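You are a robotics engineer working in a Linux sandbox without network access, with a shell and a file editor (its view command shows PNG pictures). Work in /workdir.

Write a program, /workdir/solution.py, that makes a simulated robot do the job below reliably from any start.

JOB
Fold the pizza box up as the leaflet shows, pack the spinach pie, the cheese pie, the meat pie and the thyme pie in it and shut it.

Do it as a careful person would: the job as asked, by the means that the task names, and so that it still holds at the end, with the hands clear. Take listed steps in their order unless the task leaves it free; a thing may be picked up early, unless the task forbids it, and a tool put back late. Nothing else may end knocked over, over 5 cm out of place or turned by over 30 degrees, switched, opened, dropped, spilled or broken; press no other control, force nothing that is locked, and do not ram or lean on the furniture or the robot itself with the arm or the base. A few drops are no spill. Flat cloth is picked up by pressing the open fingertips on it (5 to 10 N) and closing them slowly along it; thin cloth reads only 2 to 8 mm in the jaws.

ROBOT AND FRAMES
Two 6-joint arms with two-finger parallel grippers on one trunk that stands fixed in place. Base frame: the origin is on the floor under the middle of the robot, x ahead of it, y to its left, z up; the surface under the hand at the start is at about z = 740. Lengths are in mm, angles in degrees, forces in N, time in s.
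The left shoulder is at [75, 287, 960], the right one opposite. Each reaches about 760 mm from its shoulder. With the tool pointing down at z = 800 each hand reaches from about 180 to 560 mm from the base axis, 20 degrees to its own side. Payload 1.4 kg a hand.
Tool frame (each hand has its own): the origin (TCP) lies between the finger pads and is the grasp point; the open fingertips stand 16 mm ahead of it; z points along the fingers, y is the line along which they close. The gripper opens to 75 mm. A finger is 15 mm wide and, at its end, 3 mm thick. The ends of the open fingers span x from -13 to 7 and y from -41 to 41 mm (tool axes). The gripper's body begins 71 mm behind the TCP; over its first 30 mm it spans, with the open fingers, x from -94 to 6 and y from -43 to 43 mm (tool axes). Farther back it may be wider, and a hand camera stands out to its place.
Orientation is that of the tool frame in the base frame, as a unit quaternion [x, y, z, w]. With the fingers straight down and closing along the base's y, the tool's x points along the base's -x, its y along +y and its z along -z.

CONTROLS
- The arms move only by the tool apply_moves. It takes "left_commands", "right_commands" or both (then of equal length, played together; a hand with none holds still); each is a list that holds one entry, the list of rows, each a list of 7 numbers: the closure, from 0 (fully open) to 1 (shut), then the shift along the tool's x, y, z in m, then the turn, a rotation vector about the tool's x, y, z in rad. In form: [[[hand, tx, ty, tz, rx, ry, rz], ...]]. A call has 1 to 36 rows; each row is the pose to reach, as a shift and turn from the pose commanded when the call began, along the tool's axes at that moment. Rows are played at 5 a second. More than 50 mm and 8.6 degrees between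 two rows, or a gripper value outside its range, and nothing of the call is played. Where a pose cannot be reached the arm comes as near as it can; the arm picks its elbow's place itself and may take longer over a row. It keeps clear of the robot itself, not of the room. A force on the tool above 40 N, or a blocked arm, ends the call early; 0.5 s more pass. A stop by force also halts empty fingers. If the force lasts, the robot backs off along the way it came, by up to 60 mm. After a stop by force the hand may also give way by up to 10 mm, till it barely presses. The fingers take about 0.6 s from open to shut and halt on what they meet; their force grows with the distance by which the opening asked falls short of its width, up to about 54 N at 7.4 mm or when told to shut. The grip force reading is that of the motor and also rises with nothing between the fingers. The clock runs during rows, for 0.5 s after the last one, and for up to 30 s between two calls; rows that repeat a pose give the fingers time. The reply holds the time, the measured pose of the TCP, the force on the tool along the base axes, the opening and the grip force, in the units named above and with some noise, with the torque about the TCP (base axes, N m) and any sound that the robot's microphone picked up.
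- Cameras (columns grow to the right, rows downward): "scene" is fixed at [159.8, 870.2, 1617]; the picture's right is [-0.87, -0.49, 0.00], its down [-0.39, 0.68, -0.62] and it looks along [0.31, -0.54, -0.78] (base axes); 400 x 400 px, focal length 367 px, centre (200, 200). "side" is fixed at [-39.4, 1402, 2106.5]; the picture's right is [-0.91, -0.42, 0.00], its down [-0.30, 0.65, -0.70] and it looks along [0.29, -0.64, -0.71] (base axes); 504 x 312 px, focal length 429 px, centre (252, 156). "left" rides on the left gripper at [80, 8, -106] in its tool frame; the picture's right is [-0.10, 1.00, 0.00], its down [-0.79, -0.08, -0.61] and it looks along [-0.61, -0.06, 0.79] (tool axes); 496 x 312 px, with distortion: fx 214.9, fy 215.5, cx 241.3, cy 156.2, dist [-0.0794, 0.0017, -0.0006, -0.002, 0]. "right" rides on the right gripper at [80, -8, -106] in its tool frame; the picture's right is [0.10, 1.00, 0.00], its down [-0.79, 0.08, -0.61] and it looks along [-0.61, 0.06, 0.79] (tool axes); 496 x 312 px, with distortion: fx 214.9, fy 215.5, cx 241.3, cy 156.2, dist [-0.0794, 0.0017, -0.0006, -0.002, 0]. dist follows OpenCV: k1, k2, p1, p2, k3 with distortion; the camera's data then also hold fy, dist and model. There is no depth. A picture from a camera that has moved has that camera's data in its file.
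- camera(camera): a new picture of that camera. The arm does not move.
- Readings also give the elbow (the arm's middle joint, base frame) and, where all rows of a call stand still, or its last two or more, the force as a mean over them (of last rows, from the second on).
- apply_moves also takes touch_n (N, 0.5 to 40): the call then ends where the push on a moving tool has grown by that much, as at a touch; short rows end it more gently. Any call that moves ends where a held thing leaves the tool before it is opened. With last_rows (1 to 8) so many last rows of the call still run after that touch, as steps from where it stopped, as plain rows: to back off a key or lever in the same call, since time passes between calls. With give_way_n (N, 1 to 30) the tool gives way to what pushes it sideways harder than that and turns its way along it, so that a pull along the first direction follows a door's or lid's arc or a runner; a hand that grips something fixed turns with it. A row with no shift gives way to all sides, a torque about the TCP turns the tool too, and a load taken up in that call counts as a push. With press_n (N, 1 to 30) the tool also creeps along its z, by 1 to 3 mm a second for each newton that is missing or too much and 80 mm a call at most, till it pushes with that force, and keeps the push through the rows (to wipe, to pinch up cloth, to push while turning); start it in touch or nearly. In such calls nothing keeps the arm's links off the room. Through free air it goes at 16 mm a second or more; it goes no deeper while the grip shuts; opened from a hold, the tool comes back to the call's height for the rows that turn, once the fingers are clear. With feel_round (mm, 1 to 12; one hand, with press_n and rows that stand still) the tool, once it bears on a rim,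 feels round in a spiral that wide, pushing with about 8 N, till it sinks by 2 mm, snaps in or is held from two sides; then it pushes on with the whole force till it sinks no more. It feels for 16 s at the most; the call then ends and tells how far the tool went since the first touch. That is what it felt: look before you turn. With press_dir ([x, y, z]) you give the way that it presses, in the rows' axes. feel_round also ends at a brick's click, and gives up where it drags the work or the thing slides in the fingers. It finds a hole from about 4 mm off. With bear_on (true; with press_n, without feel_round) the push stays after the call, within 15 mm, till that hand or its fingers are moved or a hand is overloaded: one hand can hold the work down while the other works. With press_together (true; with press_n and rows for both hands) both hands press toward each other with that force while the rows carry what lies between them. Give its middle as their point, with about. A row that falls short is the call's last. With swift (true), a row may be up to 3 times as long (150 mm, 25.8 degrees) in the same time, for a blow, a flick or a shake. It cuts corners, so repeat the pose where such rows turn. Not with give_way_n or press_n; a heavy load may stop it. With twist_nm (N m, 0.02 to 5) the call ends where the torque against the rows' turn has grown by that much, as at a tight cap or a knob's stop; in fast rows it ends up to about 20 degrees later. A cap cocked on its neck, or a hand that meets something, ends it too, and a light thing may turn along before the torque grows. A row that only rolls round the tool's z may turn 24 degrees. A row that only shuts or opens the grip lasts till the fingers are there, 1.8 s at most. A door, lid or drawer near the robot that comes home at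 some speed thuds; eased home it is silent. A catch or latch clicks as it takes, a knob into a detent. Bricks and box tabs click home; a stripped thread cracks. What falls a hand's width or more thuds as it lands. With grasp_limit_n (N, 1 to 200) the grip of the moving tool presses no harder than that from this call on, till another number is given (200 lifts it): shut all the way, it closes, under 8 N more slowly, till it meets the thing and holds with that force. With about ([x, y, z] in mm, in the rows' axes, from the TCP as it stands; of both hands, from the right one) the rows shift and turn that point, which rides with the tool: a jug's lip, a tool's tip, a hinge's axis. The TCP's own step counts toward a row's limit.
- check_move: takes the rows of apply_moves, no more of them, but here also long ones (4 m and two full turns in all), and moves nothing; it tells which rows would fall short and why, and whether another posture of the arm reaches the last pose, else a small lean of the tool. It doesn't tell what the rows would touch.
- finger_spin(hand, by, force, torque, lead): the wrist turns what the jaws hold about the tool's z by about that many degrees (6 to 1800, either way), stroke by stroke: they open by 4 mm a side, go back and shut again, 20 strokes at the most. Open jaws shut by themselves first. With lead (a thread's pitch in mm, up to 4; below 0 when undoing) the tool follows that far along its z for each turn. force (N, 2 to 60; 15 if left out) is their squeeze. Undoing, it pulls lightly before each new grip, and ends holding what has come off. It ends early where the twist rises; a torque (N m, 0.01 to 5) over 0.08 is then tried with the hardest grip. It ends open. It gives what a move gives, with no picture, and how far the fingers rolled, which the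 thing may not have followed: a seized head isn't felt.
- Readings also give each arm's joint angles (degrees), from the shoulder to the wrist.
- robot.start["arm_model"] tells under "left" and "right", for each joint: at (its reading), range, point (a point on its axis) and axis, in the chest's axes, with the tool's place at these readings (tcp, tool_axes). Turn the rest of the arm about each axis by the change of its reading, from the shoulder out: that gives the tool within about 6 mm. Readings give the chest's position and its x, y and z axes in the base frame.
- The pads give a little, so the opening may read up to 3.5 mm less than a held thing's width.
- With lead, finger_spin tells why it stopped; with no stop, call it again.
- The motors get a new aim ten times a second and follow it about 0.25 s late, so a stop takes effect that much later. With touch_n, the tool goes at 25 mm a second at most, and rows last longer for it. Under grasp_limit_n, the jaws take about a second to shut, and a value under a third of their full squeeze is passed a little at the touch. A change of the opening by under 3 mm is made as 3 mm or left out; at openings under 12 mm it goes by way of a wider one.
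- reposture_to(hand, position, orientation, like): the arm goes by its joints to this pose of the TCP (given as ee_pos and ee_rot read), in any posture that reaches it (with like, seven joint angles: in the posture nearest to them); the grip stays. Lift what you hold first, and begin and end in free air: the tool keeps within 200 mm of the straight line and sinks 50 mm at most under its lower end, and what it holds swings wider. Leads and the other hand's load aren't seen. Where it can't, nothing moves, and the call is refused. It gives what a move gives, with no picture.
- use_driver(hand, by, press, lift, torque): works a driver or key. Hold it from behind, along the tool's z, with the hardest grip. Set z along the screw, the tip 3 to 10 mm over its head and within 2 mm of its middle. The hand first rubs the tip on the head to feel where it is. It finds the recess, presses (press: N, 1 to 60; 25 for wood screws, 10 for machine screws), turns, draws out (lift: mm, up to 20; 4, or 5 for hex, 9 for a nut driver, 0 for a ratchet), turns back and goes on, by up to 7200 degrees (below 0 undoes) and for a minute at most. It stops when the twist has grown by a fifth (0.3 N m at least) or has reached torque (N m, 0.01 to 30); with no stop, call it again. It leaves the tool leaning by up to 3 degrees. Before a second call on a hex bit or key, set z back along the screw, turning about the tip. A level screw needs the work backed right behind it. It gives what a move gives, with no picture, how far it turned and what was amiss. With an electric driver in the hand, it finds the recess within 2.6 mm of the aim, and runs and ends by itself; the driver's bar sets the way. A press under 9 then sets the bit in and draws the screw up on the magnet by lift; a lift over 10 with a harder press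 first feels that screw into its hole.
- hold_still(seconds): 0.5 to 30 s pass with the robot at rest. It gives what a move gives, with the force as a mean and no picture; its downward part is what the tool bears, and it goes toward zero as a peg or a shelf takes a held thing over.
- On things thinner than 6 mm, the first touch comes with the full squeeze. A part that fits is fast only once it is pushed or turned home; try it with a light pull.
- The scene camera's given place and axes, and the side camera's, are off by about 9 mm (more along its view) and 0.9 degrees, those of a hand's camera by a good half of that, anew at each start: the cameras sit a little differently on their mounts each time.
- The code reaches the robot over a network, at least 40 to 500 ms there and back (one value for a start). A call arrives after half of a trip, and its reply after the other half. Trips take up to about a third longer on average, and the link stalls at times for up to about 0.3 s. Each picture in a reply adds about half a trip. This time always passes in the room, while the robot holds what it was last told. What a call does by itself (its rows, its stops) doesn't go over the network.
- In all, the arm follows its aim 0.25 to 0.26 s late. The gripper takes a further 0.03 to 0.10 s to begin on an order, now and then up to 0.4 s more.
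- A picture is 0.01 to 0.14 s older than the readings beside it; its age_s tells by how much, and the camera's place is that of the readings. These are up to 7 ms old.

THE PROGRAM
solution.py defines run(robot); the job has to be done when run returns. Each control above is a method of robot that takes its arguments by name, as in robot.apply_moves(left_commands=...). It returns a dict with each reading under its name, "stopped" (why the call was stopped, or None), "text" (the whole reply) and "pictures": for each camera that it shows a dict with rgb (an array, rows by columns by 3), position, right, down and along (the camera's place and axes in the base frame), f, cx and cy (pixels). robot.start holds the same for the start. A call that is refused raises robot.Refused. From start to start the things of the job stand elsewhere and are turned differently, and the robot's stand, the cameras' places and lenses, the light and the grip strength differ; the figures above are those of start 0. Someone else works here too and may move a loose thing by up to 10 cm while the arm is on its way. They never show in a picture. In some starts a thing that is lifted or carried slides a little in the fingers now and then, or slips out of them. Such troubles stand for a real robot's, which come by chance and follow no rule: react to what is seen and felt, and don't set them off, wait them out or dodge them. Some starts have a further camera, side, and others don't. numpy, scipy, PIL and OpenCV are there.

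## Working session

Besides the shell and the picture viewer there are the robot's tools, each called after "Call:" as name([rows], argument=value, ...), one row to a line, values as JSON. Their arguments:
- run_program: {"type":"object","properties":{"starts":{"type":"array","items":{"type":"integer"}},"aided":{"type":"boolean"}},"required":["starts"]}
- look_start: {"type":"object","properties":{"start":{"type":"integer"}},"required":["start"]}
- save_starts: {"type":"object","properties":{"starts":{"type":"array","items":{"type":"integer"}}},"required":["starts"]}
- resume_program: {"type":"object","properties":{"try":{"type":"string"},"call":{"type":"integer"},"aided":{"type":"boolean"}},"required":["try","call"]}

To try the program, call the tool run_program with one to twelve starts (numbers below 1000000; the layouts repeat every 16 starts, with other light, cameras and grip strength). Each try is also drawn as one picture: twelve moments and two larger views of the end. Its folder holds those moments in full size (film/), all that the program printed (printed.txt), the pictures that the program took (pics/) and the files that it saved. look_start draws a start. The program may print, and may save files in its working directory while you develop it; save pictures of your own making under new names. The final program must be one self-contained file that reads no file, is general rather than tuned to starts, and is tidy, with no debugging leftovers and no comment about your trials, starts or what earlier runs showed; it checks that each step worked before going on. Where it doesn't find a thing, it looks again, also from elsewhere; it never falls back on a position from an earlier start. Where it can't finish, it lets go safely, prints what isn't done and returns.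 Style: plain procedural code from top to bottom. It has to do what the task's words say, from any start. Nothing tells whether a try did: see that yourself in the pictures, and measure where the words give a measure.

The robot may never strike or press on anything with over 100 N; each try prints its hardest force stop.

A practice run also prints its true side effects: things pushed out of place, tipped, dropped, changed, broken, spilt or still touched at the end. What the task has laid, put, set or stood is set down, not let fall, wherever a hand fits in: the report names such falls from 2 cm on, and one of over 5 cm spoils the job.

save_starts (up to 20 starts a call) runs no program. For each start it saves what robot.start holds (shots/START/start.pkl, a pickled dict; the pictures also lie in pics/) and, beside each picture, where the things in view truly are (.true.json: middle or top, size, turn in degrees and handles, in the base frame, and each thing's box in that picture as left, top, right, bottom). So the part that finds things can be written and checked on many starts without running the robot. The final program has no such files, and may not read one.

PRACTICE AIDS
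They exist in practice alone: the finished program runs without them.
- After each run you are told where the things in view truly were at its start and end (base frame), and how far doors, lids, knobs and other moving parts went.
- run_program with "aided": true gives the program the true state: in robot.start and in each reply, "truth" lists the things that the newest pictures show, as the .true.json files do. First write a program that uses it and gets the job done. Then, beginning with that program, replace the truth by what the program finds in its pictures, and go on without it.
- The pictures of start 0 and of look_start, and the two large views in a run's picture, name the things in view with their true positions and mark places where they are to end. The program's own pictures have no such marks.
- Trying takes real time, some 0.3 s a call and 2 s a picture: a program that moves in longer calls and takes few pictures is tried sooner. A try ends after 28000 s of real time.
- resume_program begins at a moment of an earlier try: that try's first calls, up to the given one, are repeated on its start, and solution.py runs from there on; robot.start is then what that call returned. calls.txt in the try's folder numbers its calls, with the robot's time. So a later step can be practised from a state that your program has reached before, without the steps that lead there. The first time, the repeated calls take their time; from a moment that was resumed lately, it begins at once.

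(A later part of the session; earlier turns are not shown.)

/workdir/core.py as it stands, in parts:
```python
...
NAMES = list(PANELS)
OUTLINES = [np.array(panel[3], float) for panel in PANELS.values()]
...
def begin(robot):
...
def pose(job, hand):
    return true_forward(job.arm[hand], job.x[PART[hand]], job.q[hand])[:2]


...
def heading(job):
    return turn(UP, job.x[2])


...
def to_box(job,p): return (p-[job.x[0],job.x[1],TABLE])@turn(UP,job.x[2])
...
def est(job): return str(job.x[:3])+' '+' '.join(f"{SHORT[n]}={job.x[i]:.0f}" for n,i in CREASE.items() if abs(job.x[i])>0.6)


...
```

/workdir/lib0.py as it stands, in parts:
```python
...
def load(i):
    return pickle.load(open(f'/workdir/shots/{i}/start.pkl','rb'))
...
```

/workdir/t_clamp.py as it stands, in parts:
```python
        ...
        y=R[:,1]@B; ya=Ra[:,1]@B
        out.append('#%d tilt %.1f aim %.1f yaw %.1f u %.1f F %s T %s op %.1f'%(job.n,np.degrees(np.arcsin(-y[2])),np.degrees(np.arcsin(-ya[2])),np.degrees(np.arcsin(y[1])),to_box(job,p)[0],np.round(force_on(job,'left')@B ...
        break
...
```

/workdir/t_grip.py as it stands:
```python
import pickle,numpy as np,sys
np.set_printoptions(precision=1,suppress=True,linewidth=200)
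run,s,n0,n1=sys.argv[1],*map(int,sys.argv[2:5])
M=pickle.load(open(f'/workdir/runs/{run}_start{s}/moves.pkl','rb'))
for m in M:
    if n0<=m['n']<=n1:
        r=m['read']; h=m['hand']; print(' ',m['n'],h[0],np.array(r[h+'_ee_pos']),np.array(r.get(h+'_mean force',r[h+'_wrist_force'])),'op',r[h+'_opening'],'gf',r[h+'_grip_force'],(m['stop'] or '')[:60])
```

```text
truly, at the start (base frame, mm): pizza box middle [359.0, 180.0, 741.0], turned 1.0 degrees; spinach pie middle [542.0, -238.0, 754.0], turned 141.0 degrees; pizza box inside top [359.0, 182.0, 743.0], turned 1.0 degrees; cheese pie middle [427.0, -247.0, 753.0], turned -47.0 degrees; meat pie middle [489.0, -181.0, 753.0], turned 132.0 degrees; thyme pie middle [484.0, -300.0, 753.0], turned 145.0 degrees; pizza box front wall middle [360.0, 52.0, 741.0], turned to -0.0 degrees (shut 90.0, open 0.0); pizza box wall top middle [361.0, 22.0, 741.0], turned to -0.0 degrees (shut 90.0, open 0.0); pizza box inner wall middle [361.0, -7.0, 741.0], turned to 0.0 degrees (shut 90.0, open 0.0); pizza box left front ear middle [237.0, 51.0, 741.0], turned to -0.0 degrees (shut 90.0, open 0.0); pizza box left side middle [236.0, 179.0, 741.0], turned to 0.0 degrees (shut 90.0, open 0.0); pizza box right front ear middle [483.0, 54.0, 741.0], turned to -0.0 degrees (shut 90.0, open 0.0); pizza box right side middle [482.0, 181.0, 741.0], turned to 0.0 degrees (shut 90.0, open 0.0); pizza box back wall middle [358.0, 308.0, 741.0], turned to -0.0 degrees (shut 90.0, open 0.0); pizza box left back ear middle [235.0, 307.0, 741.0], turned to 0.0 degrees (shut 90.0, open 0.0); red tin middle [410.0, -830.0, 760.0], turned -96.0 degrees
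truly, at the end (base frame, mm): pizza box middle [373.0, 117.0, 741.0], turned 5.0 degrees; spinach pie middle [542.0, -238.0, 754.0], turned 141.0 degrees; pizza box inside top [373.0, 119.0, 743.0], turned 5.0 degrees; cheese pie middle [427.0, -247.0, 753.0], turned -47.0 degrees; meat pie middle [489.0, -181.0, 753.0], turned 132.0 degrees; thyme pie middle [484.0, -300.0, 753.0], turned 145.0 degrees; pizza box lid middle [352.0, 368.0, 742.0], turned to -0.1 degrees (shut 90.0, open 0.0); pizza box lid flap middle [342.0, 486.0, 742.0], turned to 0.0 degrees (shut 90.0, open 0.0); pizza box left lid wing middle [239.0, 362.0, 742.0], turned to 0.3 degrees (shut 90.0, open 0.0); pizza box right lid wing middle [464.0, 381.0, 742.0], turned to 0.2 degrees (shut 90.0, open 0.0); pizza box back wall middle [362.0, 245.0, 742.0], turned to 0.1 degrees (shut 90.0, open 0.0); pizza box left back ear middle [297.0, 212.0, 768.0], turned to 85.3 degrees (shut 90.0, open 0.0); pizza box right back ear middle [431.0, 223.0, 768.0], turned to 85.4 degrees (shut 90.0, open 0.0); small baking tin middle [486.0, -241.0, 746.0], turned 137.0 degrees; pizza box left side middle [277.0, 109.0, 768.0], turned to 89.8 degrees (shut 90.0, open 0.0); pizza box right side middle [469.0, 126.0, 768.0], turned to 89.7 degrees (shut 90.0, open 0.0)
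truly, parts that move: pizza box front wall turns from 90 (shut) to 0 (open) degrees: -0 at the start, -2.4 to 90.5 on the way, 89.5 at the end; pizza box wall top turns from 90 (shut) to 0 (open) degrees: -0 at the start, -0.3 to 96.8 on the way, 94.5 at the end; pizza box inner wall turns from 90 (shut) to 0 (open) degrees: 0 at the start, 0 to 109 on the way, 84.7 at the end; pizza box left front ear turns from 90 (shut) to 0 (open) degrees: -0 at the start, -6.1 to 145.5 on the way, 89.6 at the end; pizza box left side turns from 90 (shut) to 0 (open) degrees: 0 at the start, 0 to 138.6 on the way, 89.8 at the end; pizza box right front ear turns from 90 (shut) to 0 (open) degrees: -0 at the start, -16.4 to 145.5 on the way, 89.6 at the end; pizza box right side turns from 90 (shut) to 0 (open) degrees: 0 at the start, 0 to 144.6 on the way, 89.7 at the end; pizza box back wall turns from 90 (shut) to 0 (open) degrees: -0 at the start, -1.8 to 2.1 on the way, 0.1 at the end
0 1 2 3 F(the front wall's tabs do not click home) F(the front wall's tabs do not click home) F(the front wall's tabs do not click home) F(the front wall's tabs do not click home) F(the front wall's tabs do not click home) 9

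start 110: the program ran to its end; ended at 1676 s after 1414 calls; force stops 0; side effects: none; picture: runs/076_start110/film.png
truly, at the start (base frame, mm): pizza box middle [477.0, 48.0, 741.0], turned 11.0 degrees; spinach pie middle [433.0, -307.0, 754.0], turned -36.0 degrees; pizza box inside top [477.0, 49.0, 743.0], turned 11.0 degrees; cheese pie middle [547.0, -293.0, 753.0], turned 136.0 degrees; meat pie middle [489.0, -361.0, 753.0], turned -45.0 degrees; thyme pie middle [488.0, -242.0, 753.0], turned -32.0 degrees; pizza box left side middle [356.0, 25.0, 741.0], turned to 0.0 degrees (shut 90.0, open 0.0); pizza box left front ear middle [380.0, -100.0, 741.0], turned to -0.0 degrees (shut 90.0, open 0.0); small baking tin middle [488.0, -302.0, 746.0], turned -40.0 degrees; pizza box left back ear middle [333.0, 150.0, 741.0], turned to 0.0 degrees (shut 90.0, open 0.0); pizza box front wall middle [501.0, -78.0, 741.0], turned to -0.0 degrees (shut 90.0, open 0.0); pizza box back wall middle [453.0, 174.0, 741.0], turned to -0.0 degrees (shut 90.0, open 0.0); pizza box wall top middle [506.0, -108.0, 741.0], turned to -0.0 degrees (shut 90.0, open 0.0); pizza box inner wall middle [512.0, -137.0, 741.0], turned to 0.0 degrees (shut 90.0, open 0.0); pizza box left lid wing middle [319.0, 277.0, 741.0], turned to 0.0 degrees (shut 90.0, open 0.0); pizza box right side middle [598.0, 70.0, 741.0], turned to 0.0 degrees (shut 90.0, open 0.0)
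truly, at the end (base frame, mm): pizza box middle [380.0, 112.0, 741.0], turned 5.0 degrees; spinach pie middle [406.0, 151.0, 753.0], turned 52.0 degrees; pizza box inside top [380.0, 114.0, 743.0], turned 5.0 degrees; cheese pie middle [334.0, 149.0, 752.0], turned -158.0 degrees; meat pie middle [414.0, 82.0, 752.0], turned 51.0 degrees; thyme pie middle [344.0, 79.0, 752.0], turned 19.0 degrees; small baking tin middle [488.0, -302.0, 746.0], turned -40.0 degrees; pizza box back wall middle [371.0, 215.0, 768.0], turned to 87.7 degrees (shut 90.0, open 0.0); pizza box left back ear middle [304.0, 204.0, 768.0], turned to 89.5 degrees (shut 90.0, open 0.0); pizza box lid middle [380.0, 120.0, 791.0], turned to 94.1 degrees (shut 90.0, open 0.0); pizza box left lid wing middle [288.0, 108.0, 770.0], turned to 89.6 degrees (shut 90.0, open 0.0); pizza box right lid wing middle [472.0, 125.0, 770.0], turned to 89.6 degrees (shut 90.0, open 0.0); pizza box left side middle [284.0, 103.0, 768.0], turned to 89.7 degrees (shut 90.0, open 0.0); pizza box right side middle [476.0, 122.0, 768.0], turned to 89.7 degrees (shut 90.0, open 0.0); pizza box wall top middle [389.0, 14.0, 794.0], turned to 93.9 degrees (shut 90.0, open 0.0); pizza box lid flap middle [389.0, 23.0, 766.0], turned to 85.7 degrees (shut 90.0, open 0.0)
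truly, parts that move: pizza box left side turns from 90 (shut) to 0 (open) degrees: 0 at the start, 0 to 139.6 on the way, 89.7 at the end; pizza box left front ear turns from 90 (shut) to 0 (open) degrees: -0 at the start, -7.4 to 145.7 on the way, 89.6 at the end; pizza box left back ear turns from 90 (shut) to 0 (open) degrees: 0 at the start, -7.7 to 145 on the way, 89.5 at the end; pizza box front wall turns from 90 (shut) to 0 (open) degrees: -0 at the start, -0.7 to 90.6 on the way, 89.5 at the end; pizza box back wall turns from 90 (shut) to 0 (open) degrees: -0 at the start, -1.4 to 87.7 on the way, 87.7 at the end; pizza box wall top turns from 90 (shut) to 0 (open) degrees: -0 at the start, -0.3 to 96.9 on the way, 93.9 at the end; pizza box inner wall turns from 90 (shut) to 0 (open) degrees: 0 at the start, 0 to 110.1 on the way, 85.4 at the end; pizza box left lid wing turns from 90 (shut) to 0 (open) degrees: 0 at the start, 0 to 161.8 on the way, 89.6 at the end
0 1 2 F(the near front ear does not stay in) F(the near front ear does not stay in) 3 4 5 6 7 8 9 10

start 117: the program ran to its end; ended at 1999 s after 1276 calls; force stops 0; side effects: none; picture: runs/076_start117/film.png
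truly, at the start (base frame, mm): pizza box middle [290.0, 152.0, 741.0], turned 6.0 degrees; spinach pie middle [331.0, -185.0, 754.0], turned -139.0 degrees; pizza box inside top [290.0, 154.0, 743.0], turned 6.0 degrees; cheese pie middle [319.0, -300.0, 753.0], turned 33.0 degrees; meat pie middle [265.0, -228.0, 753.0], turned -148.0 degrees; thyme pie middle [382.0, -253.0, 753.0], turned -135.0 degrees; small baking tin middle [323.0, -241.0, 746.0], turned -143.0 degrees; pizza box wall top middle [306.0, -5.0, 741.0], turned to -0.0 degrees (shut 90.0, open 0.0); pizza box front wall middle [303.0, 25.0, 741.0], turned to -0.0 degrees (shut 90.0, open 0.0); pizza box inner wall middle [309.0, -34.0, 741.0], turned to 0.0 degrees (shut 90.0, open 0.0); pizza box left front ear middle [181.0, 13.0, 741.0], turned to -0.0 degrees (shut 90.0, open 0.0); pizza box right front ear middle [426.0, 38.0, 741.0], turned to -0.0 degrees (shut 90.0, open 0.0); pizza box left side middle [168.0, 140.0, 741.0], turned to 0.0 degrees (shut 90.0, open 0.0); pizza box right side middle [413.0, 165.0, 741.0], turned to 0.0 degrees (shut 90.0, open 0.0); pizza box back wall middle [278.0, 280.0, 741.0], turned to -0.0 degrees (shut 90.0, open 0.0); pizza box left back ear middle [155.0, 267.0, 741.0], turned to 0.0 degrees (shut 90.0, open 0.0)
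truly, at the end (base frame, mm): pizza box middle [374.0, 117.0, 741.0], turned 5.0 degrees; spinach pie middle [401.0, 153.0, 753.0], turned -132.0 degrees; pizza box inside top [374.0, 118.0, 743.0], turned 5.0 degrees; cheese pie middle [330.0, 149.0, 752.0], turned 82.0 degrees; meat pie middle [407.0, 83.0, 752.0], turned -40.0 degrees; thyme pie middle [335.0, 76.0, 752.0], turned -86.0 degrees; small baking tin middle [328.0, -239.0, 746.0], turned -143.0 degrees; pizza box back wall middle [366.0, 219.0, 768.0], turned to 87.7 degrees (shut 90.0, open 0.0); pizza box lid middle [373.0, 124.0, 793.0], turned to 93.3 degrees (shut 90.0, open 0.0); pizza box left lid wing middle [281.0, 113.0, 772.0], turned to 89.3 degrees (shut 90.0, open 0.0); pizza box right lid wing middle [465.0, 128.0, 772.0], turned to 90.2 degrees (shut 90.0, open 0.0); pizza box left side middle [277.0, 109.0, 768.0], turned to 89.7 degrees (shut 90.0, open 0.0); pizza box right side middle [470.0, 124.0, 768.0], turned to 89.7 degrees (shut 90.0, open 0.0); pizza box wall top middle [382.0, 18.0, 794.0], turned to 93.8 degrees (shut 90.0, open 0.0); pizza box lid flap middle [381.0, 27.0, 769.0], turned to 86.5 degrees (shut 90.0, open 0.0); pizza box inner wall middle [381.0, 22.0, 768.0], turned to 85.4 degrees (shut 90.0, open 0.0)
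truly, parts that move: pizza box wall top turns from 90 (shut) to 0 (open) degrees: -0 at the start, -0.3 to 97.1 on the way, 93.8 at the end; pizza box front wall turns from 90 (shut) to 0 (open) degrees: -0 at the start, -0.9 to 90.5 on the way, 89.5 at the end; pizza box inner wall turns from 90 (shut) to 0 (open) degrees: 0 at the start, 0 to 110.5 on the way, 85.4 at the end; pizza box left front ear turns from 90 (shut) to 0 (open) degrees: -0 at the start, -11.2 to 145.6 on the way, 89.6 at the end; pizza box right front ear turns from 90 (shut) to 0 (open) degrees: -0 at the start, -16.3 to 145.4 on the way, 89.6 at the end; pizza box left side turns from 90 (shut) to 0 (open) degrees: 0 at the start, 0 to 141.4 on the way, 89.7 at the end; pizza box right side turns from 90 (shut) to 0 (open) degrees: 0 at the start, 0 to 145 on the way, 89.7 at the end; pizza box back wall turns from 90 (shut) to 0 (open) degrees: -0 at the start, -2.5 to 87.7 on the way, 87.7 at the end
0 1 2 3 4 F(left hand would fall short: row 8, 9 (ro) 5 6 7 8 9 10
```

```bash
cd /workdir; cp -r src bak/src_run76; for s in 105 99; do echo == $s; awk '/kept .* 3 t=/{p=1} p' runs/076_start$s/log.txt | grep -vE "^ +fit|^ +T: +\|$" | sed -E 's/ T: *$//' | cut -c1-150 | head -48; done; grep -h heard runs/076_start*/log.txt | grep -v "click, click" | head -20
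```

```text
== 105
== kept 363 3 t=552
shift ('near side', 40, 1) [385. 120.   6.] [385.7 122.7   6.1]
roll (0, -1, 0) -0.07379509522130737 -0.15431244594230742 12.226622628840232
   touch -1.0
   plumb -0.2
#414 plan [-75.6  76.5] 56 tip [  0.5 -75.7  82.5] lag [ 3 -3 13] F [-1 -4  4] op 55.7
#416 plan [-73.6  10.5] 30 tip [  1.9 -72.3  25.1] lag [ 2 -6 22] F [-2 -4  6] op 30.0
== kept 416 down
#418 plan [-73.6  10.5] 30 tip [  1.6 -73.5   3.4] lag [ 8  4 27] F [2 0 9] op 29.6
   #420 row 11 (right hand): the held thing left the tool
#422 plan [-92.6  10.5] 10 tip [  1.1 -91.3   7.7] lag [ 0 -4 -4] F [ 0 -1 -2] op 10.6
#426 squeezed tip [  1.6 -93.7   7.2] lag [ 0 -1 -1] F [1 0 0] op 8.4
#430 pushed tip [ -4.  -96.5   1.8] lag [53 36 75] F [ 3 -1 25] op 8.7
#446 over tip [  1.7 -95.7  59.1] lag [-2  1  1] F [-1  0  1] op 0.0
#448 ridge tip [ -4.2 -97.3  52. ] lag [45 32 79] F [ 4  0 27] op 0.0
#454 plan [-73.6  10.5] 30 tip [ -4.1 -72.4   4.4] lag [-4 -5  2] F [-2 -3  1] op 29.1
#456 plan [-73.6  10.5] 30 tip [ -4.2 -73.2   3.5] lag [ 2  5 27] F [ 2  0 10] op 29.3
#458 plan [-92.6  10.5] 10 tip [ -4.4 -91.2   4.9] lag [-5 -4 -7] F [ 1  0 -1] op 10.6
#462 squeezed tip [ -5.4 -92.6   4.7] lag [-1  0  0] F [0 0 1] op 8.4
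#466 pushed tip [ -9.8 -95.3   0.2] lag [50 35 75] F [ 4  0 26] op 8.7
#478 over tip [ -6.  -92.8  57.8] lag [-4 -2 -6] F [1 1 1] op 0.0
#480 ridge tip [-11.3 -94.8  49.9] lag [42 32 77] F [ 4  1 27] op 0.0
#486 plan [-73.6  10.5] 30 tip [ -4.6 -72.6   4.4] lag [-4 -5  2] F [ 0 -1  2] op 28.9
#488 plan [-73.6  10.5] 30 tip [ -4.4 -73.4   3.2] lag [ 2  5 27] F [ 1  0 11] op 28.9
#490 plan [-92.6  10.5] 10 tip [ -3.1 -90.3   4.9] lag [-4 -3 -7] F [3 2 0] op 10.4
#494 squeezed tip [ -4.6 -91.7   4.5] lag [-1  0  0] F [-2 -2  2] op 8.6
#498 pushed tip [ -9.1 -94.2  -0.4] lag [50 36 75] F [ 4  0 28] op 8.7
#514 over tip [ -5.1 -95.2  60.4] lag [-12 -11 -23] F [2 0 0] op 8.6
#518 ridge tip [-18.1 -94.3  47. ] lag [34 29 74] F [ 4  0 28] op 8.6
Could not roll the front wall over: the front wall's tabs do not click home.
FAILED the front wall's tabs do not click home ['fold_front', 'latch_front']
== kept 522 failed
#540 backed off est [381.2 124.1   5.7] fs=88 ns=90 ffe=87 nfe=87 fbe=86 nbe=88 sh 0.92
roll (0, -1, 0) 89.7336301527679 178.928243960565 23.68051288658907
   plumb 0.1
#560 plan [-79.6  31.5] 40 tip [  1.6 -78.6  38.6] lag [2 1 7] F [0 0 0] op 39.5
#562 plan [-73.6  10.5] 30 tip [  1.3 -71.6   9.3] lag [ 1 -4  6] F [-1 -2  0] op 28.9
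== kept 562 down
#564 plan [-73.6  10.5] 30 tip [  0.1 -72.8   3.2] lag [ 6  6 26] F [ 1 -1  8] op 28.9
#566 plan [-92.6  10.5] 10 tip [  0.8 -91.3   6.1] lag [ 0 -4 -6] F [ 2  1 -2] op 10.3
#570 squeezed tip [  1.1 -93.1   6. ] lag [ 0 -1  0] F [1 1 0] op 8.6
#574 pushed tip [ -4.5 -95.5   1.6] lag [52 37 74] F [ 3  0 25] op 8.7
#590 over tip [ -1.7 -96.1  57.1] lag [-3 -2  1] F [1 1 2] op 0.0
#592 ridge tip [ -6.2 -98.2  52.1] lag [44 31 78] F [ 4  0 26] op 0.0
#598 plan [-73.6  10.5] 30 tip [ -1.  -71.7   5. ] lag [-1 -5  2] F [-3 -2  0] op 29.1
#600 plan [-73.6  10.5] 30 tip [ -1.2 -72.7   2.7] lag [ 5  6 26] F [ 1 -1  8] op 29.1
#602 plan [-92.6  10.5] 10 tip [ -1.8 -91.2   6. ] lag [-3 -4 -6] F [ 2  1 -1] op 10.8
#606 squeezed tip [ -2.8 -93.3   5.7] lag [-1 -1  0] F [-1 -1  0] op 8.4
== 99
== kept 451 3 t=535
shift ('near side', 40, 1) [385. 120.   0.] [388.  123.4   0.5]
roll (0, -1, 0) 0.016861124871663496 -0.16572198436109176 18.070740731331263
   touch -3.0
   plumb -0.0
#502 plan [-75.6  76.5] 56 tip [ -0.1 -77.3  82.5] lag [ 2 -5 13] F [ 0 -4  4] op 56.4
#504 plan [-73.6  10.5] 30 tip [  2.9 -70.2  30.9] lag [ 3 -3 28] F [-1 -3  7] op 28.8
== kept 504 down
#506 plan [-73.6  10.5] 30 tip [  2.5 -71.2   4.9] lag [ 8  8 30] F [ 0 -1  8] op 28.8
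   #508 row 11 (right hand): the held thing left the tool
#510 plan [-92.6  10.5] 10 tip [  2.  -89.    8.6] lag [ 1 -2 -3] F [ 5  3 -2] op 9.6
#514 squeezed tip [  1.9 -90.5   8.5] lag [ 0 -1  0] F [-1 -1  0] op 8.4
#518 pushed tip [ -2.7 -93.    0. ] lag [51 41 75] F [ 4  0 24] op 8.8
#534 over tip [  5.9 -97.8  55.2] lag [  6 -39 -45] F [ 5 -1 -8] op 8.4
#538 ridge tip [-19.1 -96.3  26.5] lag [30 31 57] F [ 5  0 18] op 8.0
#544 plan [-73.6  10.5] 30 tip [ -4.6 -75.1  12.1] lag [-5 -8 10] F [-1 -3  3] op 29.6
#546 plan [-73.6  10.5] 30 tip [ -4.1 -75.8   2.2] lag [ 2  4 27] F [ 1 -1  9] op 29.6
#548 plan [-92.6  10.5] 10 tip [ -3.4 -92.2   4.3] lag [-4 -5 -7] F [3 2 0] op 10.0
#552 squeezed tip [ -4.1 -93.9   3.7] lag [-1 -1 -1] F [-1 -1  0] op 8.4
#556 pushed tip [ -8.1 -95.9  -1.3] lag [48 41 77] F [ 4  0 26] op 8.8
#572 over tip [ -2.1 -97.6  54.3] lag [ -1 -35 -45] F [ 4 -1 -7] op 8.0
#576 ridge tip [-24.6 -95.3  27.8] lag [26 33 57] F [ 4 -1 20] op 8.4
#582 plan [-73.6  10.5] 30 tip [ -8.7 -74.1   6.2] lag [-8 -7  4] F [-1 -2  3] op 29.2
#584 plan [-73.6  10.5] 30 tip [ -8.7 -75.    2. ] lag [-3  5 27] F [ 0 -2 11] op 29.2
   #586 row 10 (right hand): the held thing left the tool
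#588 plan [-92.6  10.5] 10 tip [ -5.  -92.3   4.5] lag [-6 -5 -7] F [ 1  1 -1] op 10.4
#592 squeezed tip [ -5.5 -93.8   4. ] lag [ 0 -1  0] F [-1  0  0] op 8.4
#596 pushed tip [-10.6 -95.1  -1.1] lag [47 42 77] F [ 2  1 25] op 8.4
#612 over tip [ -7.3 -94.2  57.8] lag [ -4 -12 -16] F [ 2  0 -1] op 8.0
#616 ridge tip [-21.5 -93.8  42. ] lag [31 36 70] F [ 5  1 23] op 8.0
Could not roll the front wall over: the front wall's tabs do not click home.
FAILED the front wall's tabs do not click home ['fold_front', 'latch_front']
== kept 620 failed
#638 backed off est [393.  120.6   0. ] fs=91 ns=89 ffe=88 nfe=86 fbe=85 nbe=87 sh 0.89
roll (0, -1, 0) 51.31122095465823 105.85987983443904 16.869419611074502
   plumb -0.5
   plumb -0.6
   plumb 0.4
#664 plan [-54.9  91. ] 75 tip [ -1.2 -53.3  96. ] lag [ -3 -11  -8] F [-1 -4  1] op 75.2
#666 plan [-73.6  10.5] 30 tip [  9.9 -57.4  25.9] lag [11 -1 20] F [ -3 -12   5] op 47.6
== kept 666 down
#668 plan [-73.6  10.5] 30 tip [  8.7 -57.1  21.6] lag [16 12 44] F [ 1 -8 12] op 47.6
#670 plan [-92.6  10.5] 10 tip [  6.9 -57.2  23.1] lag [ 7 10  9] F [ 1 -2  3] op 47.6
#674 squeezed tip [  8.2 -55.4  23.4] lag [1 2 0] F [-2 -2  0] op 47.6
#676 plan [-73.6  10.5] 30 tip [  7.4 -54.   19.8] lag [16 18 49] F [-1 -8 13] op 47.6
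#678 plan [-92.6  10.5] 10 tip [  7.1 -54.5  23.1] lag [ 7 13  9] F [2 0 4] op 47.6
#682 squeezed tip [  7.7 -53.3  23.7] lag [1 1 0] F [-2 -2  1] op 47.6
#684 plan [-73.6  10.5] 30 tip [  7.  -52.8  19.8] lag [18 23 56] F [ 2 -4 16] op 47.6
```

```bash
cd /workdir; python3 t_grip.py 076 99 500 540; echo; python3 t_grip.py 076 105 420 450;  python3 - <<'E'
import pickle,glob
for f in sorted(glob.glob('runs/076_start105/state_*.pkl'),key=lambda f:int(f.split('_')[-1][:-4])):
    print(f.split('_')[-1],pickle.load(open(f,'rb'))['clicks'],end='; ')
E
echo; grep -c . runs/076_start105/calls.txt; grep -i -n "click\|heard" runs/076_start105/calls.txt | head; sed -n 426,432p runs/076_start105/calls.txt | cut -c1-200; grep -h -B1 heard runs/076_start*/log.txt | cut -c1-110 | grep -v "^--" | paste - - | cut -c1-170
```

```text
  502 r [399.9  17.9 817.1] [-0.3 -4.   4.1] op 56.4 gf 0.1 
  504 r [401.2  40.1 789.2] [-0.9 -2.6  6.7] op 28.8 gf 1.8 
  506 r [400.7  39.7 763.5] [-0.1 -0.8  8.2] op 28.8 gf 2.0 
  510 r [400.4  31.6 767.2] [ 4.8  3.2 -1.8] op 9.6 gf 3.5 
  512 r [401.5  31.8 767.8] [ 4.2 -0.1  1.1] op 12.4 gf 2.8 
  514 r [400.3  30.7 767.1] [-0.9 -1.1  0. ] op 8.4 gf 49.9 
  516 r [400.2  30.7 767.1] [-1.  -1.6  0.1] op 8.8 gf 23.8 
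  518 r [395.9  28.3 758.7] [ 4.3  0.3 24.2] op 8.8 gf 23.5 
  520 r [400.   30.8 763.1] [ 0.7 -0.4  1.5] op 8.8 gf 23.3 
  522 r [399.1  35.5 764.2] [-1.1 -0.8  0.9] op 34.0 gf 0.2 
  524 r [397.7  26.8 804.3] [ 1.  -1.6 -2.1] op 34.0 gf 1.5 
  526 r [398.6  21.8 804.6] [ 2.6  0.2 -0.1] op 8.0 gf 53.4 
  528 r [400.3  21.5 807.3] [ 0.7 -2.5 -6.1] op 8.0 gf 52.7 
  530 r [402.8  22.1 812.4] [ 6.3  0.4 -9.7] op 8.0 gf 53.5 
  532 r [403.   22.3 813.8] [ 1.5 -3.3 -9.8] op 8.4 gf 53.1 
  534 r [403.9  23.5 813.9] [ 5.3 -1.4 -8.4] op 8.4 gf 53.0 
  538 r [380.7  25.2 785.2] [ 4.5 -0.1 18.2] op 8.0 gf 53.0 
  540 r [397.4  21.2 802.9] [ 0.  -1.7 -4.1] op 8.0 gf 53.4 

  422 r [389.8  23.9 764. ] [ 0.3 -1.1 -1.8] op 10.6 gf 2.8 
  424 r [389.7  23.4 763.4] [-1.3 -3.3 -1.2] op 10.6 gf 2.3 
  426 r [390.3  22.7 763.6] [ 1.1  0.6 -0. ] op 8.4 gf 60.2 
  428 r [390.   22.7 763.5] [1.1 0.4 0.1] op 8.7 gf 26.5 
  430 r [385.3  19.4 758.3] [ 3.2 -0.3 24.6] op 8.7 gf 26.5 
  432 r [388.8  22.2 762.5] [-1.2 -3.   0.5] op 8.7 gf 26.6 
  434 r [388.8  22.6 762.4] [0.5 0.1 0.1] op 33.8 gf 0.0 
  436 r [385.7  21.7 817.4] [ 0.2 -0.4 -0.5] op 33.8 gf 0.0 
  438 r [386.1  22.5 819.1] [ 1.3  0.9 -0.3] op 0.0 gf 45.5 
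  440 r [387.5  23.6 821. ] [ 0.8  0.2 -0.6] op 0.0 gf 45.9 
  442 r [388.6  25.2 819.8] [ 4.5  3.  -0.8] op 0.0 gf 46.0 
  444 r [389.1  23.9 820.6] [-0.5 -0.1 -0.3] op 0.0 gf 45.8 
  446 r [390.5  24.6 815.5] [-1.2  0.3  0.6] op 0.0 gf 45.9 
  448 r [385.1  22.6 808.5] [ 4.2  0.6 26.7] op 0.0 gf 46.0 
  450 r [385.5  24.1 824.2] [-0.5 -1.  -0.5] op 0.0 gf 46.0 
20.pkl 0; 39.pkl 0; 210.pkl 0; 363.pkl 0; 416.pkl 0; 522.pkl 0; 562.pkl 0; 670.pkl 0; 727.pkl 0; 835.pkl 0; 894.pkl 0; 994.pkl 0; 1051.pkl 0; 1155.pkl 0; 1177.pkl 0; 
1177
426 637.3 s apply_moves
427 637.7 s check_move
428 640.1 s apply_moves
429 640.5 s check_move
430 647.8 s apply_moves
431 648.2 s check_move
432 650.9 s apply_moves
#411 plan [-92.6  10.5] 10 tip [  0.2 -90.9   5.7] lag [-1 -4 -6] F [-2 -3 -2] op 10.5 T: 	   #415  heard: click, click
#539 over tip [  2.3 -94.1  59.6] lag [-3 -1 -1] F [ 1  0 -1] op 0.0 T: 	   #541  heard: click, click
#589 over tip [  3.8 -91.   59.5] lag [-3  1 -7] F [1 0 0] op 0.0 T: 	   #591  heard: click, click
#493 over tip [  2.4 -92.2  57.1] lag [-3  2 -3] F [0 0 0] op 0.0 T: 	   #495  heard: click, click
#559 plan [-92.6  10.5] 10 tip [  1.2 -92.1   7.8] lag [ 0 -5 -4] F [-1 -1 -1] op 10.3 T: 	   #561  heard: click, click
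#757 over tip [  1.4 -97.3  57.1] lag [-3  3  0] F [0 0 0] op 0.0 T: 	   #759  heard: click, click
#536 over tip [  1.6 -94.6  60.3] lag [-3  1  0] F [ 0 -1  0] op 0.0 T: 	   #538  heard: click, click
#511 squeezed tip [  1.2 -93.    7.5] lag [ 0 -2  1] F [-1 -1  0] op 8.4 T: 	   #515  heard: click, click
#598 over tip [-17.9 -92.7  61.6] lag [-4  4 -2] F [ 0 -1  1] op 0.0 T: 	   #600  heard: click, click
#603 squeezed tip [  0.8 -90.3   6.3] lag [ 0 -1 -1] F [1 0 0] op 8.6 T: 	   #607  heard: click, click
```

```bash
cd /workdir; for d in runs/0{53,58,63,71,72,76}_start*; do s=${d##*start}; if [ $((s%16)) = 3 ]; then echo $d; grep -E "table edge|^roll|plumb|fold the ears in est" $d/log.txt | head -5 | cut -c1-120; grep -B1 "^roll" $d/log.txt | head -1 | cut -c1-100; fi; done; awk '{print} /kept .* 3 t=/{exit}' runs/076_start99/log.txt | grep -vE "^ +fit|^ +T: +\|$" | sed -E 's/ true nan//; s/ +/ /g' | cut -c1-200; python3 t_grip.py 076 99 470 504
```

```text
runs/053_start3
runs/058_start35
table edge 323.5444197584531
runs/063_start51
table edge 325.96112165169063
#441 fold the ears in est [398.2 229.2   0.2] fs=90 ns=72 ffe=89 nfe=87 fbe=85 nbe=88 sh 0.99
roll (0, -1, 0) 0.10116994960656006 -0.12190391616238261 21.293375514329426
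shift ('near side', 40, 1) [385. 120.   0.] [387.4 123.4   0.2]
runs/072_start83
table edge 332.0034779141449
#435 fold the ears in est [404.3 232.8   0.6] fs=92 ns=74 ffe=87 nfe=87 fbe=86 nbe=87 sh 0.93
roll (0, -1, 0) -0.03017106035090636 -0.21506771835974806 17.777661597167487
   plumb 0.1
shift ('near side', 40, 1) [393. 120.   0.] [395.  122.    0.1]
runs/076_start99
table edge 325.0396000061673
#451 fold the ears in est [399.5 229.3   0.5] fs=91 ns=73 ffe=88 nfe=87 fbe=85 nbe=88 sh 0.88
roll (0, -1, 0) 0.016861124871663496 -0.16572198436109176 18.070740731331263
   plumb -0.0
roll (0, -1, 0) 51.31122095465823 105.85987983443904 16.869419611074502
shift ('near side', 40, 1) [385. 120.   0.] [388.  123.4   0.5]
== kept 20 0 t=23
 touch -7.3
table edge 325.0396000061673
tray [ 674. -296. 25.] felt -404.6944797732361 goal [ 604. -296. 25.]
 slide (180, -1, 34, 0) [ 604. -296. 25.] [ 674. -284. 25.] 0.45
 touch -3.6
== kept 128 1 t=126
 #151 ns pinch 84,1 tilt 38/40 op 49.2 -> est 19 at [455.8 161. -0.2] sh 0.89
 #187 ns pinch 84,1 tilt 39/40 op 42.4 -> est 38 at [458.2 160. -0.5] sh 0.91
 #219 ns stand 84,1 tilt 32/33 op 2.0 -> est 71 at [460.1 160.1 -0.5] sh 0.97
shift ('near side', 40, 1) [396. 230. 2.] [397.2 230.2 1.8]
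 #274 fs pinch 0,1 tilt 45/45 op 48.4 -> est 22 at [396.9 229.3 1.6] sh 0.91
 #304 fs stand 30,1 tilt 63/62 op 2.4 -> est 89 at [397.9 229.9 0.9] sh 0.88
#321 raise the side walls est [397.7 230.1 0.9] fs=90 ns=73 ffe=-17 nfe=-3 fbe=-16 nbe=1 sh 0.86
== kept 321 2 t=341
near back ear (-1, 24, 0) 1 2.4
far back ear (1, 0, 15) 5 2.4
far front ear (1, 0, 28) 18 2.4
near front ear (-1, 24, 0) -1 2.4
#451 fold the ears in est [399.5 229.3 0.5] fs=91 ns=73 ffe=88 nfe=87 fbe=85 nbe=88 sh 0.88
== kept 451 3 t=535
  470 l [298.3 162.2 845.9] [ 0.8 -0.5 -0.1] op 50.4 gf 0.0 
  473 l [298.2 160.8 787.9] [-0.5  0.5  0.3] op 50.4 gf 0.0 
  475 l [307.8 160.7 788. ] [-1.5  0.4  1.9] op 2.0 gf 53.1 
  477 r [ 399.7 -107.6  831.1] [0.1 0.2 0.3] op 0.0 gf 31.9 
  480 r [ 400.6 -108.1  781.2] [ 0.3  0.  -0.4] op 0.0 gf 32.7 
  482 r [ 400.5 -108.2  766.1] [-1.3  0.5 -0.2] op 0.0 gf 32.1 
  484 r [ 399.7 -107.6  763.1] [-0.5 -0.5 -0.5] op 0.0 gf 32.1 
  486 r [ 400.8 -107.1  764.1] [-0.5  0.5 -0.2] op 0.0 gf 31.6 
  488 r [ 402.8 -106.7  755.2] [ 0.4 -1.2 -0.2] op 0.0 gf 32.5 
  490 r [ 402.  -106.6  753.5] [-1.2 -0.6  3.2] op 0.0 gf 32.3 
  492 l [308.3 166.4 797.9] [ 0.8 -1.1 -0.6] op 2.0 gf 53.2 
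  494 r [397.8 -88.8 755.7] [-0.7 -0.3  0.1] op 0.0 gf 32.1 
  496 r [399.3 -87.3 755.7] [ 1.1 -0.6 -0.4] op 0.0 gf 32.0 
  498 l [303.8 162.3 783.8] [-2.6  1.  21.5] op 2.4 gf 53.7 
  502 r [399.9  17.9 817.1] [-0.3 -4.   4.1] op 56.4 gf 0.1 
  504 r [401.2  40.1 789.2] [-0.9 -2.6  6.7] op 28.8 gf 1.8 grep: runs/053_start3/log.txt: No such file or directory
grep: runs/053_start3/log.txt: No such file or directory
```

```bash
cd /workdir; for s in 101 117; do grep -B4 -A7 "^FAILED" runs/076_start$s/log.txt | grep -vE "^ +fit|^ +T: +\|$|^FAILED" | sed -E 's/ true nan//; s/ +/ /g' | cut -c1-230; echo; done; awk '/kept .* 2 t=/{p=1} p{print} /kept .* 3 t=/{exit}' runs/076_start110/log.txt | grep -vE "^ +T: +\|$" | cut -c1-200; grep -h "short" runs/076_start*/log.txt | grep -v "Could\|FAILED" | cut -c1-150
```

```text
#553 roll the front wall over est [383.8 121.7 6.2] fs=90 ns=91 ffe=87 nfe=87 fbe=86 nbe=86 front=90 top=84 inner=95 sh 1.00
== kept 553 4 t=649
 #580 nw pinch 0,1 tilt 44/45 op 41.2Could not raise the lid's wings and flap: left hand would fall short: row 8, 9 (row 8: the arm would meet the robot's body; short by 4.0 mm and 3.0 degrees; no clear posture reaches the last po
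== kept 585 failed
#597 backed off est [385.7 121.5 5.7] fs=91 ns=91 ffe=87 nfe=87 fbe=85 nbe=86 front=90 top=84 inner=95 sh 0.92
 #624 nw pinch 0,1 tilt 44/45 op 33.2 -> est 41 at [385.2 120. 5.3] sh 0.99
 #656 nw stand -40,1 tilt 47/48 op 2.0 #660 nw parted -40,1 tilt 45/48 op 13.2 #664 nw pressed -40,1 tilt 45/48 op 12.8 -> est 92 at [388.6 119.9 4.9] sh 1.00
 #702 fw pinch 0,1 tilt 43/45 op 40.5 -> est 15 at [386.8 119.6 4.8] sh 0.98
 #738 fw pinch 0,1 tilt 44/45 op 34.5 -> est 37 at [385.7 119.4 5.1] sh 1.00

== kept 550 4 t=891
 short left hand would fall short: row 13 (row 13: the arm would meet the robot's body; short by 3.0 mm and 2.0 degre
 #577 nw pinch 0,1 tilt 43/45 op 40.1Could not raise the lid's wings and flap: left hand would fall short: row 8, 9 (row 8: the arm would meet the robot's body; short by 6.0 mm and 5.0 degrees; no clear posture reaches the last po
== kept 582 failed
#594 backed off est [386.9 120.6 5.3] fs=91 ns=92 ffe=88 nfe=87 fbe=87 nbe=87 front=90 top=84 inner=95 sh 0.90
 #621 nw pinch 0,1 tilt 43/45 op 35.4 -> est 36 at [389. 119.3 3.3] sh 0.99
 #657 nw stand 40,-1 tilt 47/48 op 2.0 #661 nw parted 40,-1 tilt 45/48 op 13.3 #665 nw pressed 40,-1 tilt 46/48 op 12.9 -> est 93 at [390.1 120.8 2.4] sh 0.96
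 #703 fw pinch 0,1 tilt 43/45 op 40.8 -> est 17 at [389.5 119.2 2.4] sh 0.94
 #739 fw pinch 0,1 tilt 44/45 op 34.0 -> est 38 at [388.6 118.3 2.6] sh 0.98

== kept 405 2 t=451
near back ear (-1, 24, 0) -1 2.4
   fit ('left',) 0.92/0 0.91/-329 0.88/-725 0.92/-230 0.91/-325 0.88/-742 0.92/-232 0.91/-312 0.87/-751
far back ear (1, 0, 0) -1 2.4
far front ear (1, 0, 15) 13 2.4
Could not fold the ears in: the near front ear does not stay in.
FAILED the near front ear does not stay in ['fold_ears', 'fold_ear']
== kept 521 failed
#539 backed off est [411.9 230.2   2.1] fs=86 ns=84 ffe=87 nfe=11 fbe=85 nbe=86 sh 0.96
Could not fold the ears in: the near front ear does not stay in.
FAILED the near front ear does not stay in ['fold_ears', 'fold_ear']
== kept 581 failed
#599 backed off est [412.5 229.8   2.2] fs=86 ns=83 ffe=87 nfe=12 fbe=86 nbe=86 sh 0.93
shift ('near side', 40, 1) [412 266   0] [412.3 263.5  -0.3]
near front ear (-1, 24, 0) 12 2.4
#676 fold the ears in est [412.  262.5  -0.3] fs=86 ns=85 ffe=87 nfe=87 fbe=86 nbe=86 fw=1 sh 0.99
== kept 676 3 t=810
   short left hand would fall short: row 13 (row 13: the arm would meet the robot's body; short by 3.0 mm and 2.0 degre
```

```bash
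cd /workdir; python3 t_grip.py 076 110 496 521; python3 t_grip.py 076 110 560 581;  python3 t_grip.py 076 110 640 660; cat t_ov.py | head -30
```

```text
  499 r [348.8  25.  825.6] [-0.6  0.1 -0.6] op 36.0 gf 0.1 
  501 r [476.3  32.3 832.9] [-2.  -1.3 -0.1] op 36.0 gf 0.1 
  504 r [476.5  33.1 770.1] [0.3 0.5 0.4] op 36.0 gf 0.1 
  506 r [477.3  34.2 760.8] [1.1 0.1 0.6] op 36.0 gf 0.0 
  508 r [475.5  33.6 756.9] [-1.9 -2.1 13.8] op 36.0 gf 0.1 
  510 l [350.2  88.  842.4] [-0.5  0.4 -0.1] op 74.5 gf 0.1 
  513 l [350.7  87.7 793.2] [-0.7  1.1  0.5] op 74.5 gf 0.0 
  515 l [347.7  88.9 790.4] [-0.5  0.2  0.3] op 0.0 gf 16.2 
  517 l [348.1  89.2 790.4] [-0.4  0.1  0.3] op 25.8 gf 0.0 
  519 l [346.4  91.3 836.5] [-0.4  0.   0.1] op 25.8 gf 0.1 
  561 r [477.   30.6 832.2] [-0.7 -0.3  0.8] op 36.0 gf 0.0 
  564 r [477.9  32.9 768.7] [-1.4 -0.6  0.6] op 36.0 gf 0.1 
  566 r [477.7  31.8 760.6] [-1.  -1.   0.8] op 36.0 gf 0.1 
  568 r [475.   32.3 757. ] [-1.5 -2.  14.7] op 36.0 gf 0.1 
  570 l [349.2  90.8 839.2] [ 0.8 -0.7 -0. ] op 75.1 gf 0.1 
  573 l [349.3  89.2 792.9] [ 2.  -1.3 -0.2] op 75.1 gf 0.2 
  575 l [347.2  90.5 790.9] [-0.   0.2  0.2] op 0.0 gf 8.5 
  577 l [347.3  90.6 790.9] [-0.1  0.3  0.1] op 25.8 gf 0.0 
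  579 l [346.8  91.8 836.4] [ 0.8  1.  -0.6] op 25.8 gf 0.0 
  640 r [468.5  61.4 835.2] [0.2 0.1 0.3] op 36.0 gf 0.0 
  643 r [469.4  62.5 768.3] [0.6 0.5 0.7] op 36.0 gf 0.1 
  645 r [469.4  62.1 761.3] [-1.4 -1.1  1. ] op 36.0 gf 0.0 
  647 r [467.3  61.6 757.4] [-2.  -2.1 14.7] op 36.0 gf 0.0 
  651 l [323.9 118.8 837.7] [ 1.2 -0.6 -0.5] op 75.1 gf 0.1 
  654 l [322.7 117.1 790.8] [ 0.4 -0.4  0.6] op 43.9 gf 0.0 
  656 l [323.3 118.2 789.9] [-0.1 -0.1  0.1] op 2.4 gf 21.7 
  660 l [341.9 195.9 789.7] [-0.6  1.   0. ] op 2.4 gf 22.0 
"""overlay: t_ov.py run start n0 n1 [name=val ...] ; draws estimate edges after the fit on the pictures n0..n1"""
from core import *
import lib0,sys
class Rb: pass
def load_views(run,st,n0,n1):
    r=Rb(); r.start=lib0.load(st%16); job=begin(r); out=[]
    for L in lib0.logs(run,st):
        if n0<=L['n']<=n1:
            note(job,L['read']); job.x=L['x'].copy(); job.P=L['P'].astype(float); out.append((L,make_view(job,L['cam'],L['pic'])))
    return job,out
def draw(job,view,pic,x,S=1.5):
    im=cv2.resize(pic['rgb'],None,fx=S,fy=S,interpolation=cv2.INTER_CUBIC).copy()
    k,pts,px,nm=seen_edges(job,view,panel_frames(x[BOX]))
    if len(k):
        sh,f=find_edges(view,px,nm,np.full(len(k),3.0))
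        for p,ok in zip(px,f): cv2.circle(im,tuple(np.round((p+0.5)*S-0.5).astype(int).tolist()),1,(0,160,255) if ok else (255,0,0),-1)
    out=np.zeros((600,744,3),np.uint8); out[:im.shape[0],:im.shape[1]]=im[:600,:744]; return out
if __name__=='__main__':
    run,st,n0,n1=map(int,sys.argv[1:5])
    job,V=load_views(run,st,n0,n1); print([(L['n'],L['cam']) for L,v in V])
    job.x=V[0][0]['x'].copy(); job.P=V[0][0]['P'].astype(float)
    ch=[(CREASE[[n for n in NAMES if SHORT[n]==a.split('=')[0]][0]],2,float(a.split('=')[1])) for a in sys.argv[5:]]
    fit=supposing(job,[v for L,v in V],ch); job.x=fit.x; print(est(job),fit.share,fit.merit)
    lib0.save('ov',lib0.mosaic([draw(job,v,L['pic'],fit.x) for L,v in V],2))
```

```bash
cd /workdir; python3 t_ov.py 76 110 571 581; python3 - <<'E'
from core import *
import pickle
M=pickle.load(open('runs/076_start110/moves.pkl','rb'))
import lib0
class Rb: pass
r=Rb(); r.start=lib0.load(14); job=begin(r)
for m in M:
    if m['n'] in(510,513,515,570,573,575,651,654,656):
        job.x=m['x']; job.q['left']=m['q']; p,R=pose(job,'left'); B=heading(job); o=m['read']['left_opening']
        print(m['n'],'tips',to_box(job,p+R@[2,-o/2,16]),to_box(job,p+R@[2,o/2,16]),'z',R[:,2]@B*100,'y',R[:,1]@B*100,est(job))
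print(OUTLINES[NAMES.index('near front ear')])
E
```

```text
[(571, 'left'), (580, 'left'), (581, 'scene')]
[412.2 229.    1.9] fs=86 ns=84 ffe=87 nfe=12 fbe=86 nbe=86 0.9147869674185464 89092.65625
510 tips [ -96.9 -158.3   85.1] [ -38.9 -111.7   85.3] z [ 25.7 -31.7 -91.3] y [77.9 62.7  0.2] [413.8 226.2   1.9] fs=86 ns=85 ffe=87 nfe=11 fbe=85 nbe=86
513 tips [ -94.8 -160.2   36.2] [ -36.7 -113.5   36.5] z [ 26.2 -32.  -91.1] y [78.  62.6  0.4] [412.2 228.1   2. ] fs=86 ns=85 ffe=87 nfe=11 fbe=85 nbe=86
515 tips [ -68.9 -135.5   33.5] [ -68.9 -135.5   33.5] z [ 25.2 -31.7 -91.4] y [78.2 62.3 -0.1] [412.2 228.1   2. ] fs=86 ns=85 ffe=87 nfe=11 fbe=85 nbe=86
570 tips [ -97.2 -157.5   82.5] [ -39.6 -109.3   82.3] z [ 25.5 -30.8 -91.6] y [76.7 64.2 -0.2] [413.7 227.4   2. ] fs=86 ns=84 ffe=87 nfe=12 fbe=86 nbe=86
573 tips [ -95.7 -159.7   36.1] [ -38.  -111.6   36.2] z [ 26.7 -31.7 -91. ] y [76.8 64.1  0.2] [412.5 228.2   2. ] fs=86 ns=84 ffe=87 nfe=12 fbe=86 nbe=86
575 tips [ -69.  -134.2   34.1] [ -69.  -134.2   34.1] z [ 26.  -31.3 -91.4] y [77.  63.8  0.1] [412.5 228.2   2. ] fs=86 ns=84 ffe=87 nfe=12 fbe=86 nbe=86
651 tips [-125.1 -150.6   81.5] [ -51.7 -134.6   81.2] z [  8.1 -39.1 -91.7] y [97.7 21.2 -0.4] [412.4 260.6  -0.4] fs=86 ns=85 ffe=87 nfe=12 fbe=86 nbe=86 fw=1
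654 tips [-109.8 -149.1   34.2] [ -66.8 -140.1   34.4] z [  8.8 -40.  -91.2] y [97.9 20.5  0.4] [411.  261.3  -0.4] fs=86 ns=85 ffe=87 nfe=12 fbe=86 nbe=86 fw=1
656 tips [ -88.9 -143.7   33.3] [ -86.5 -143.2   33.4] z [  9.1 -39.6 -91.4] y [97.9 20.4  0.9] [411.  261.3  -0.4] fs=86 ns=85 ffe=87 nfe=12 fbe=86 nbe=86 fw=1
[[ -98.8  -98.3]
 [-147.9  -98.3]
 [-147.9 -137.5]
 [-138.3 -159. ]
 [ -98.8 -159. ]]
```

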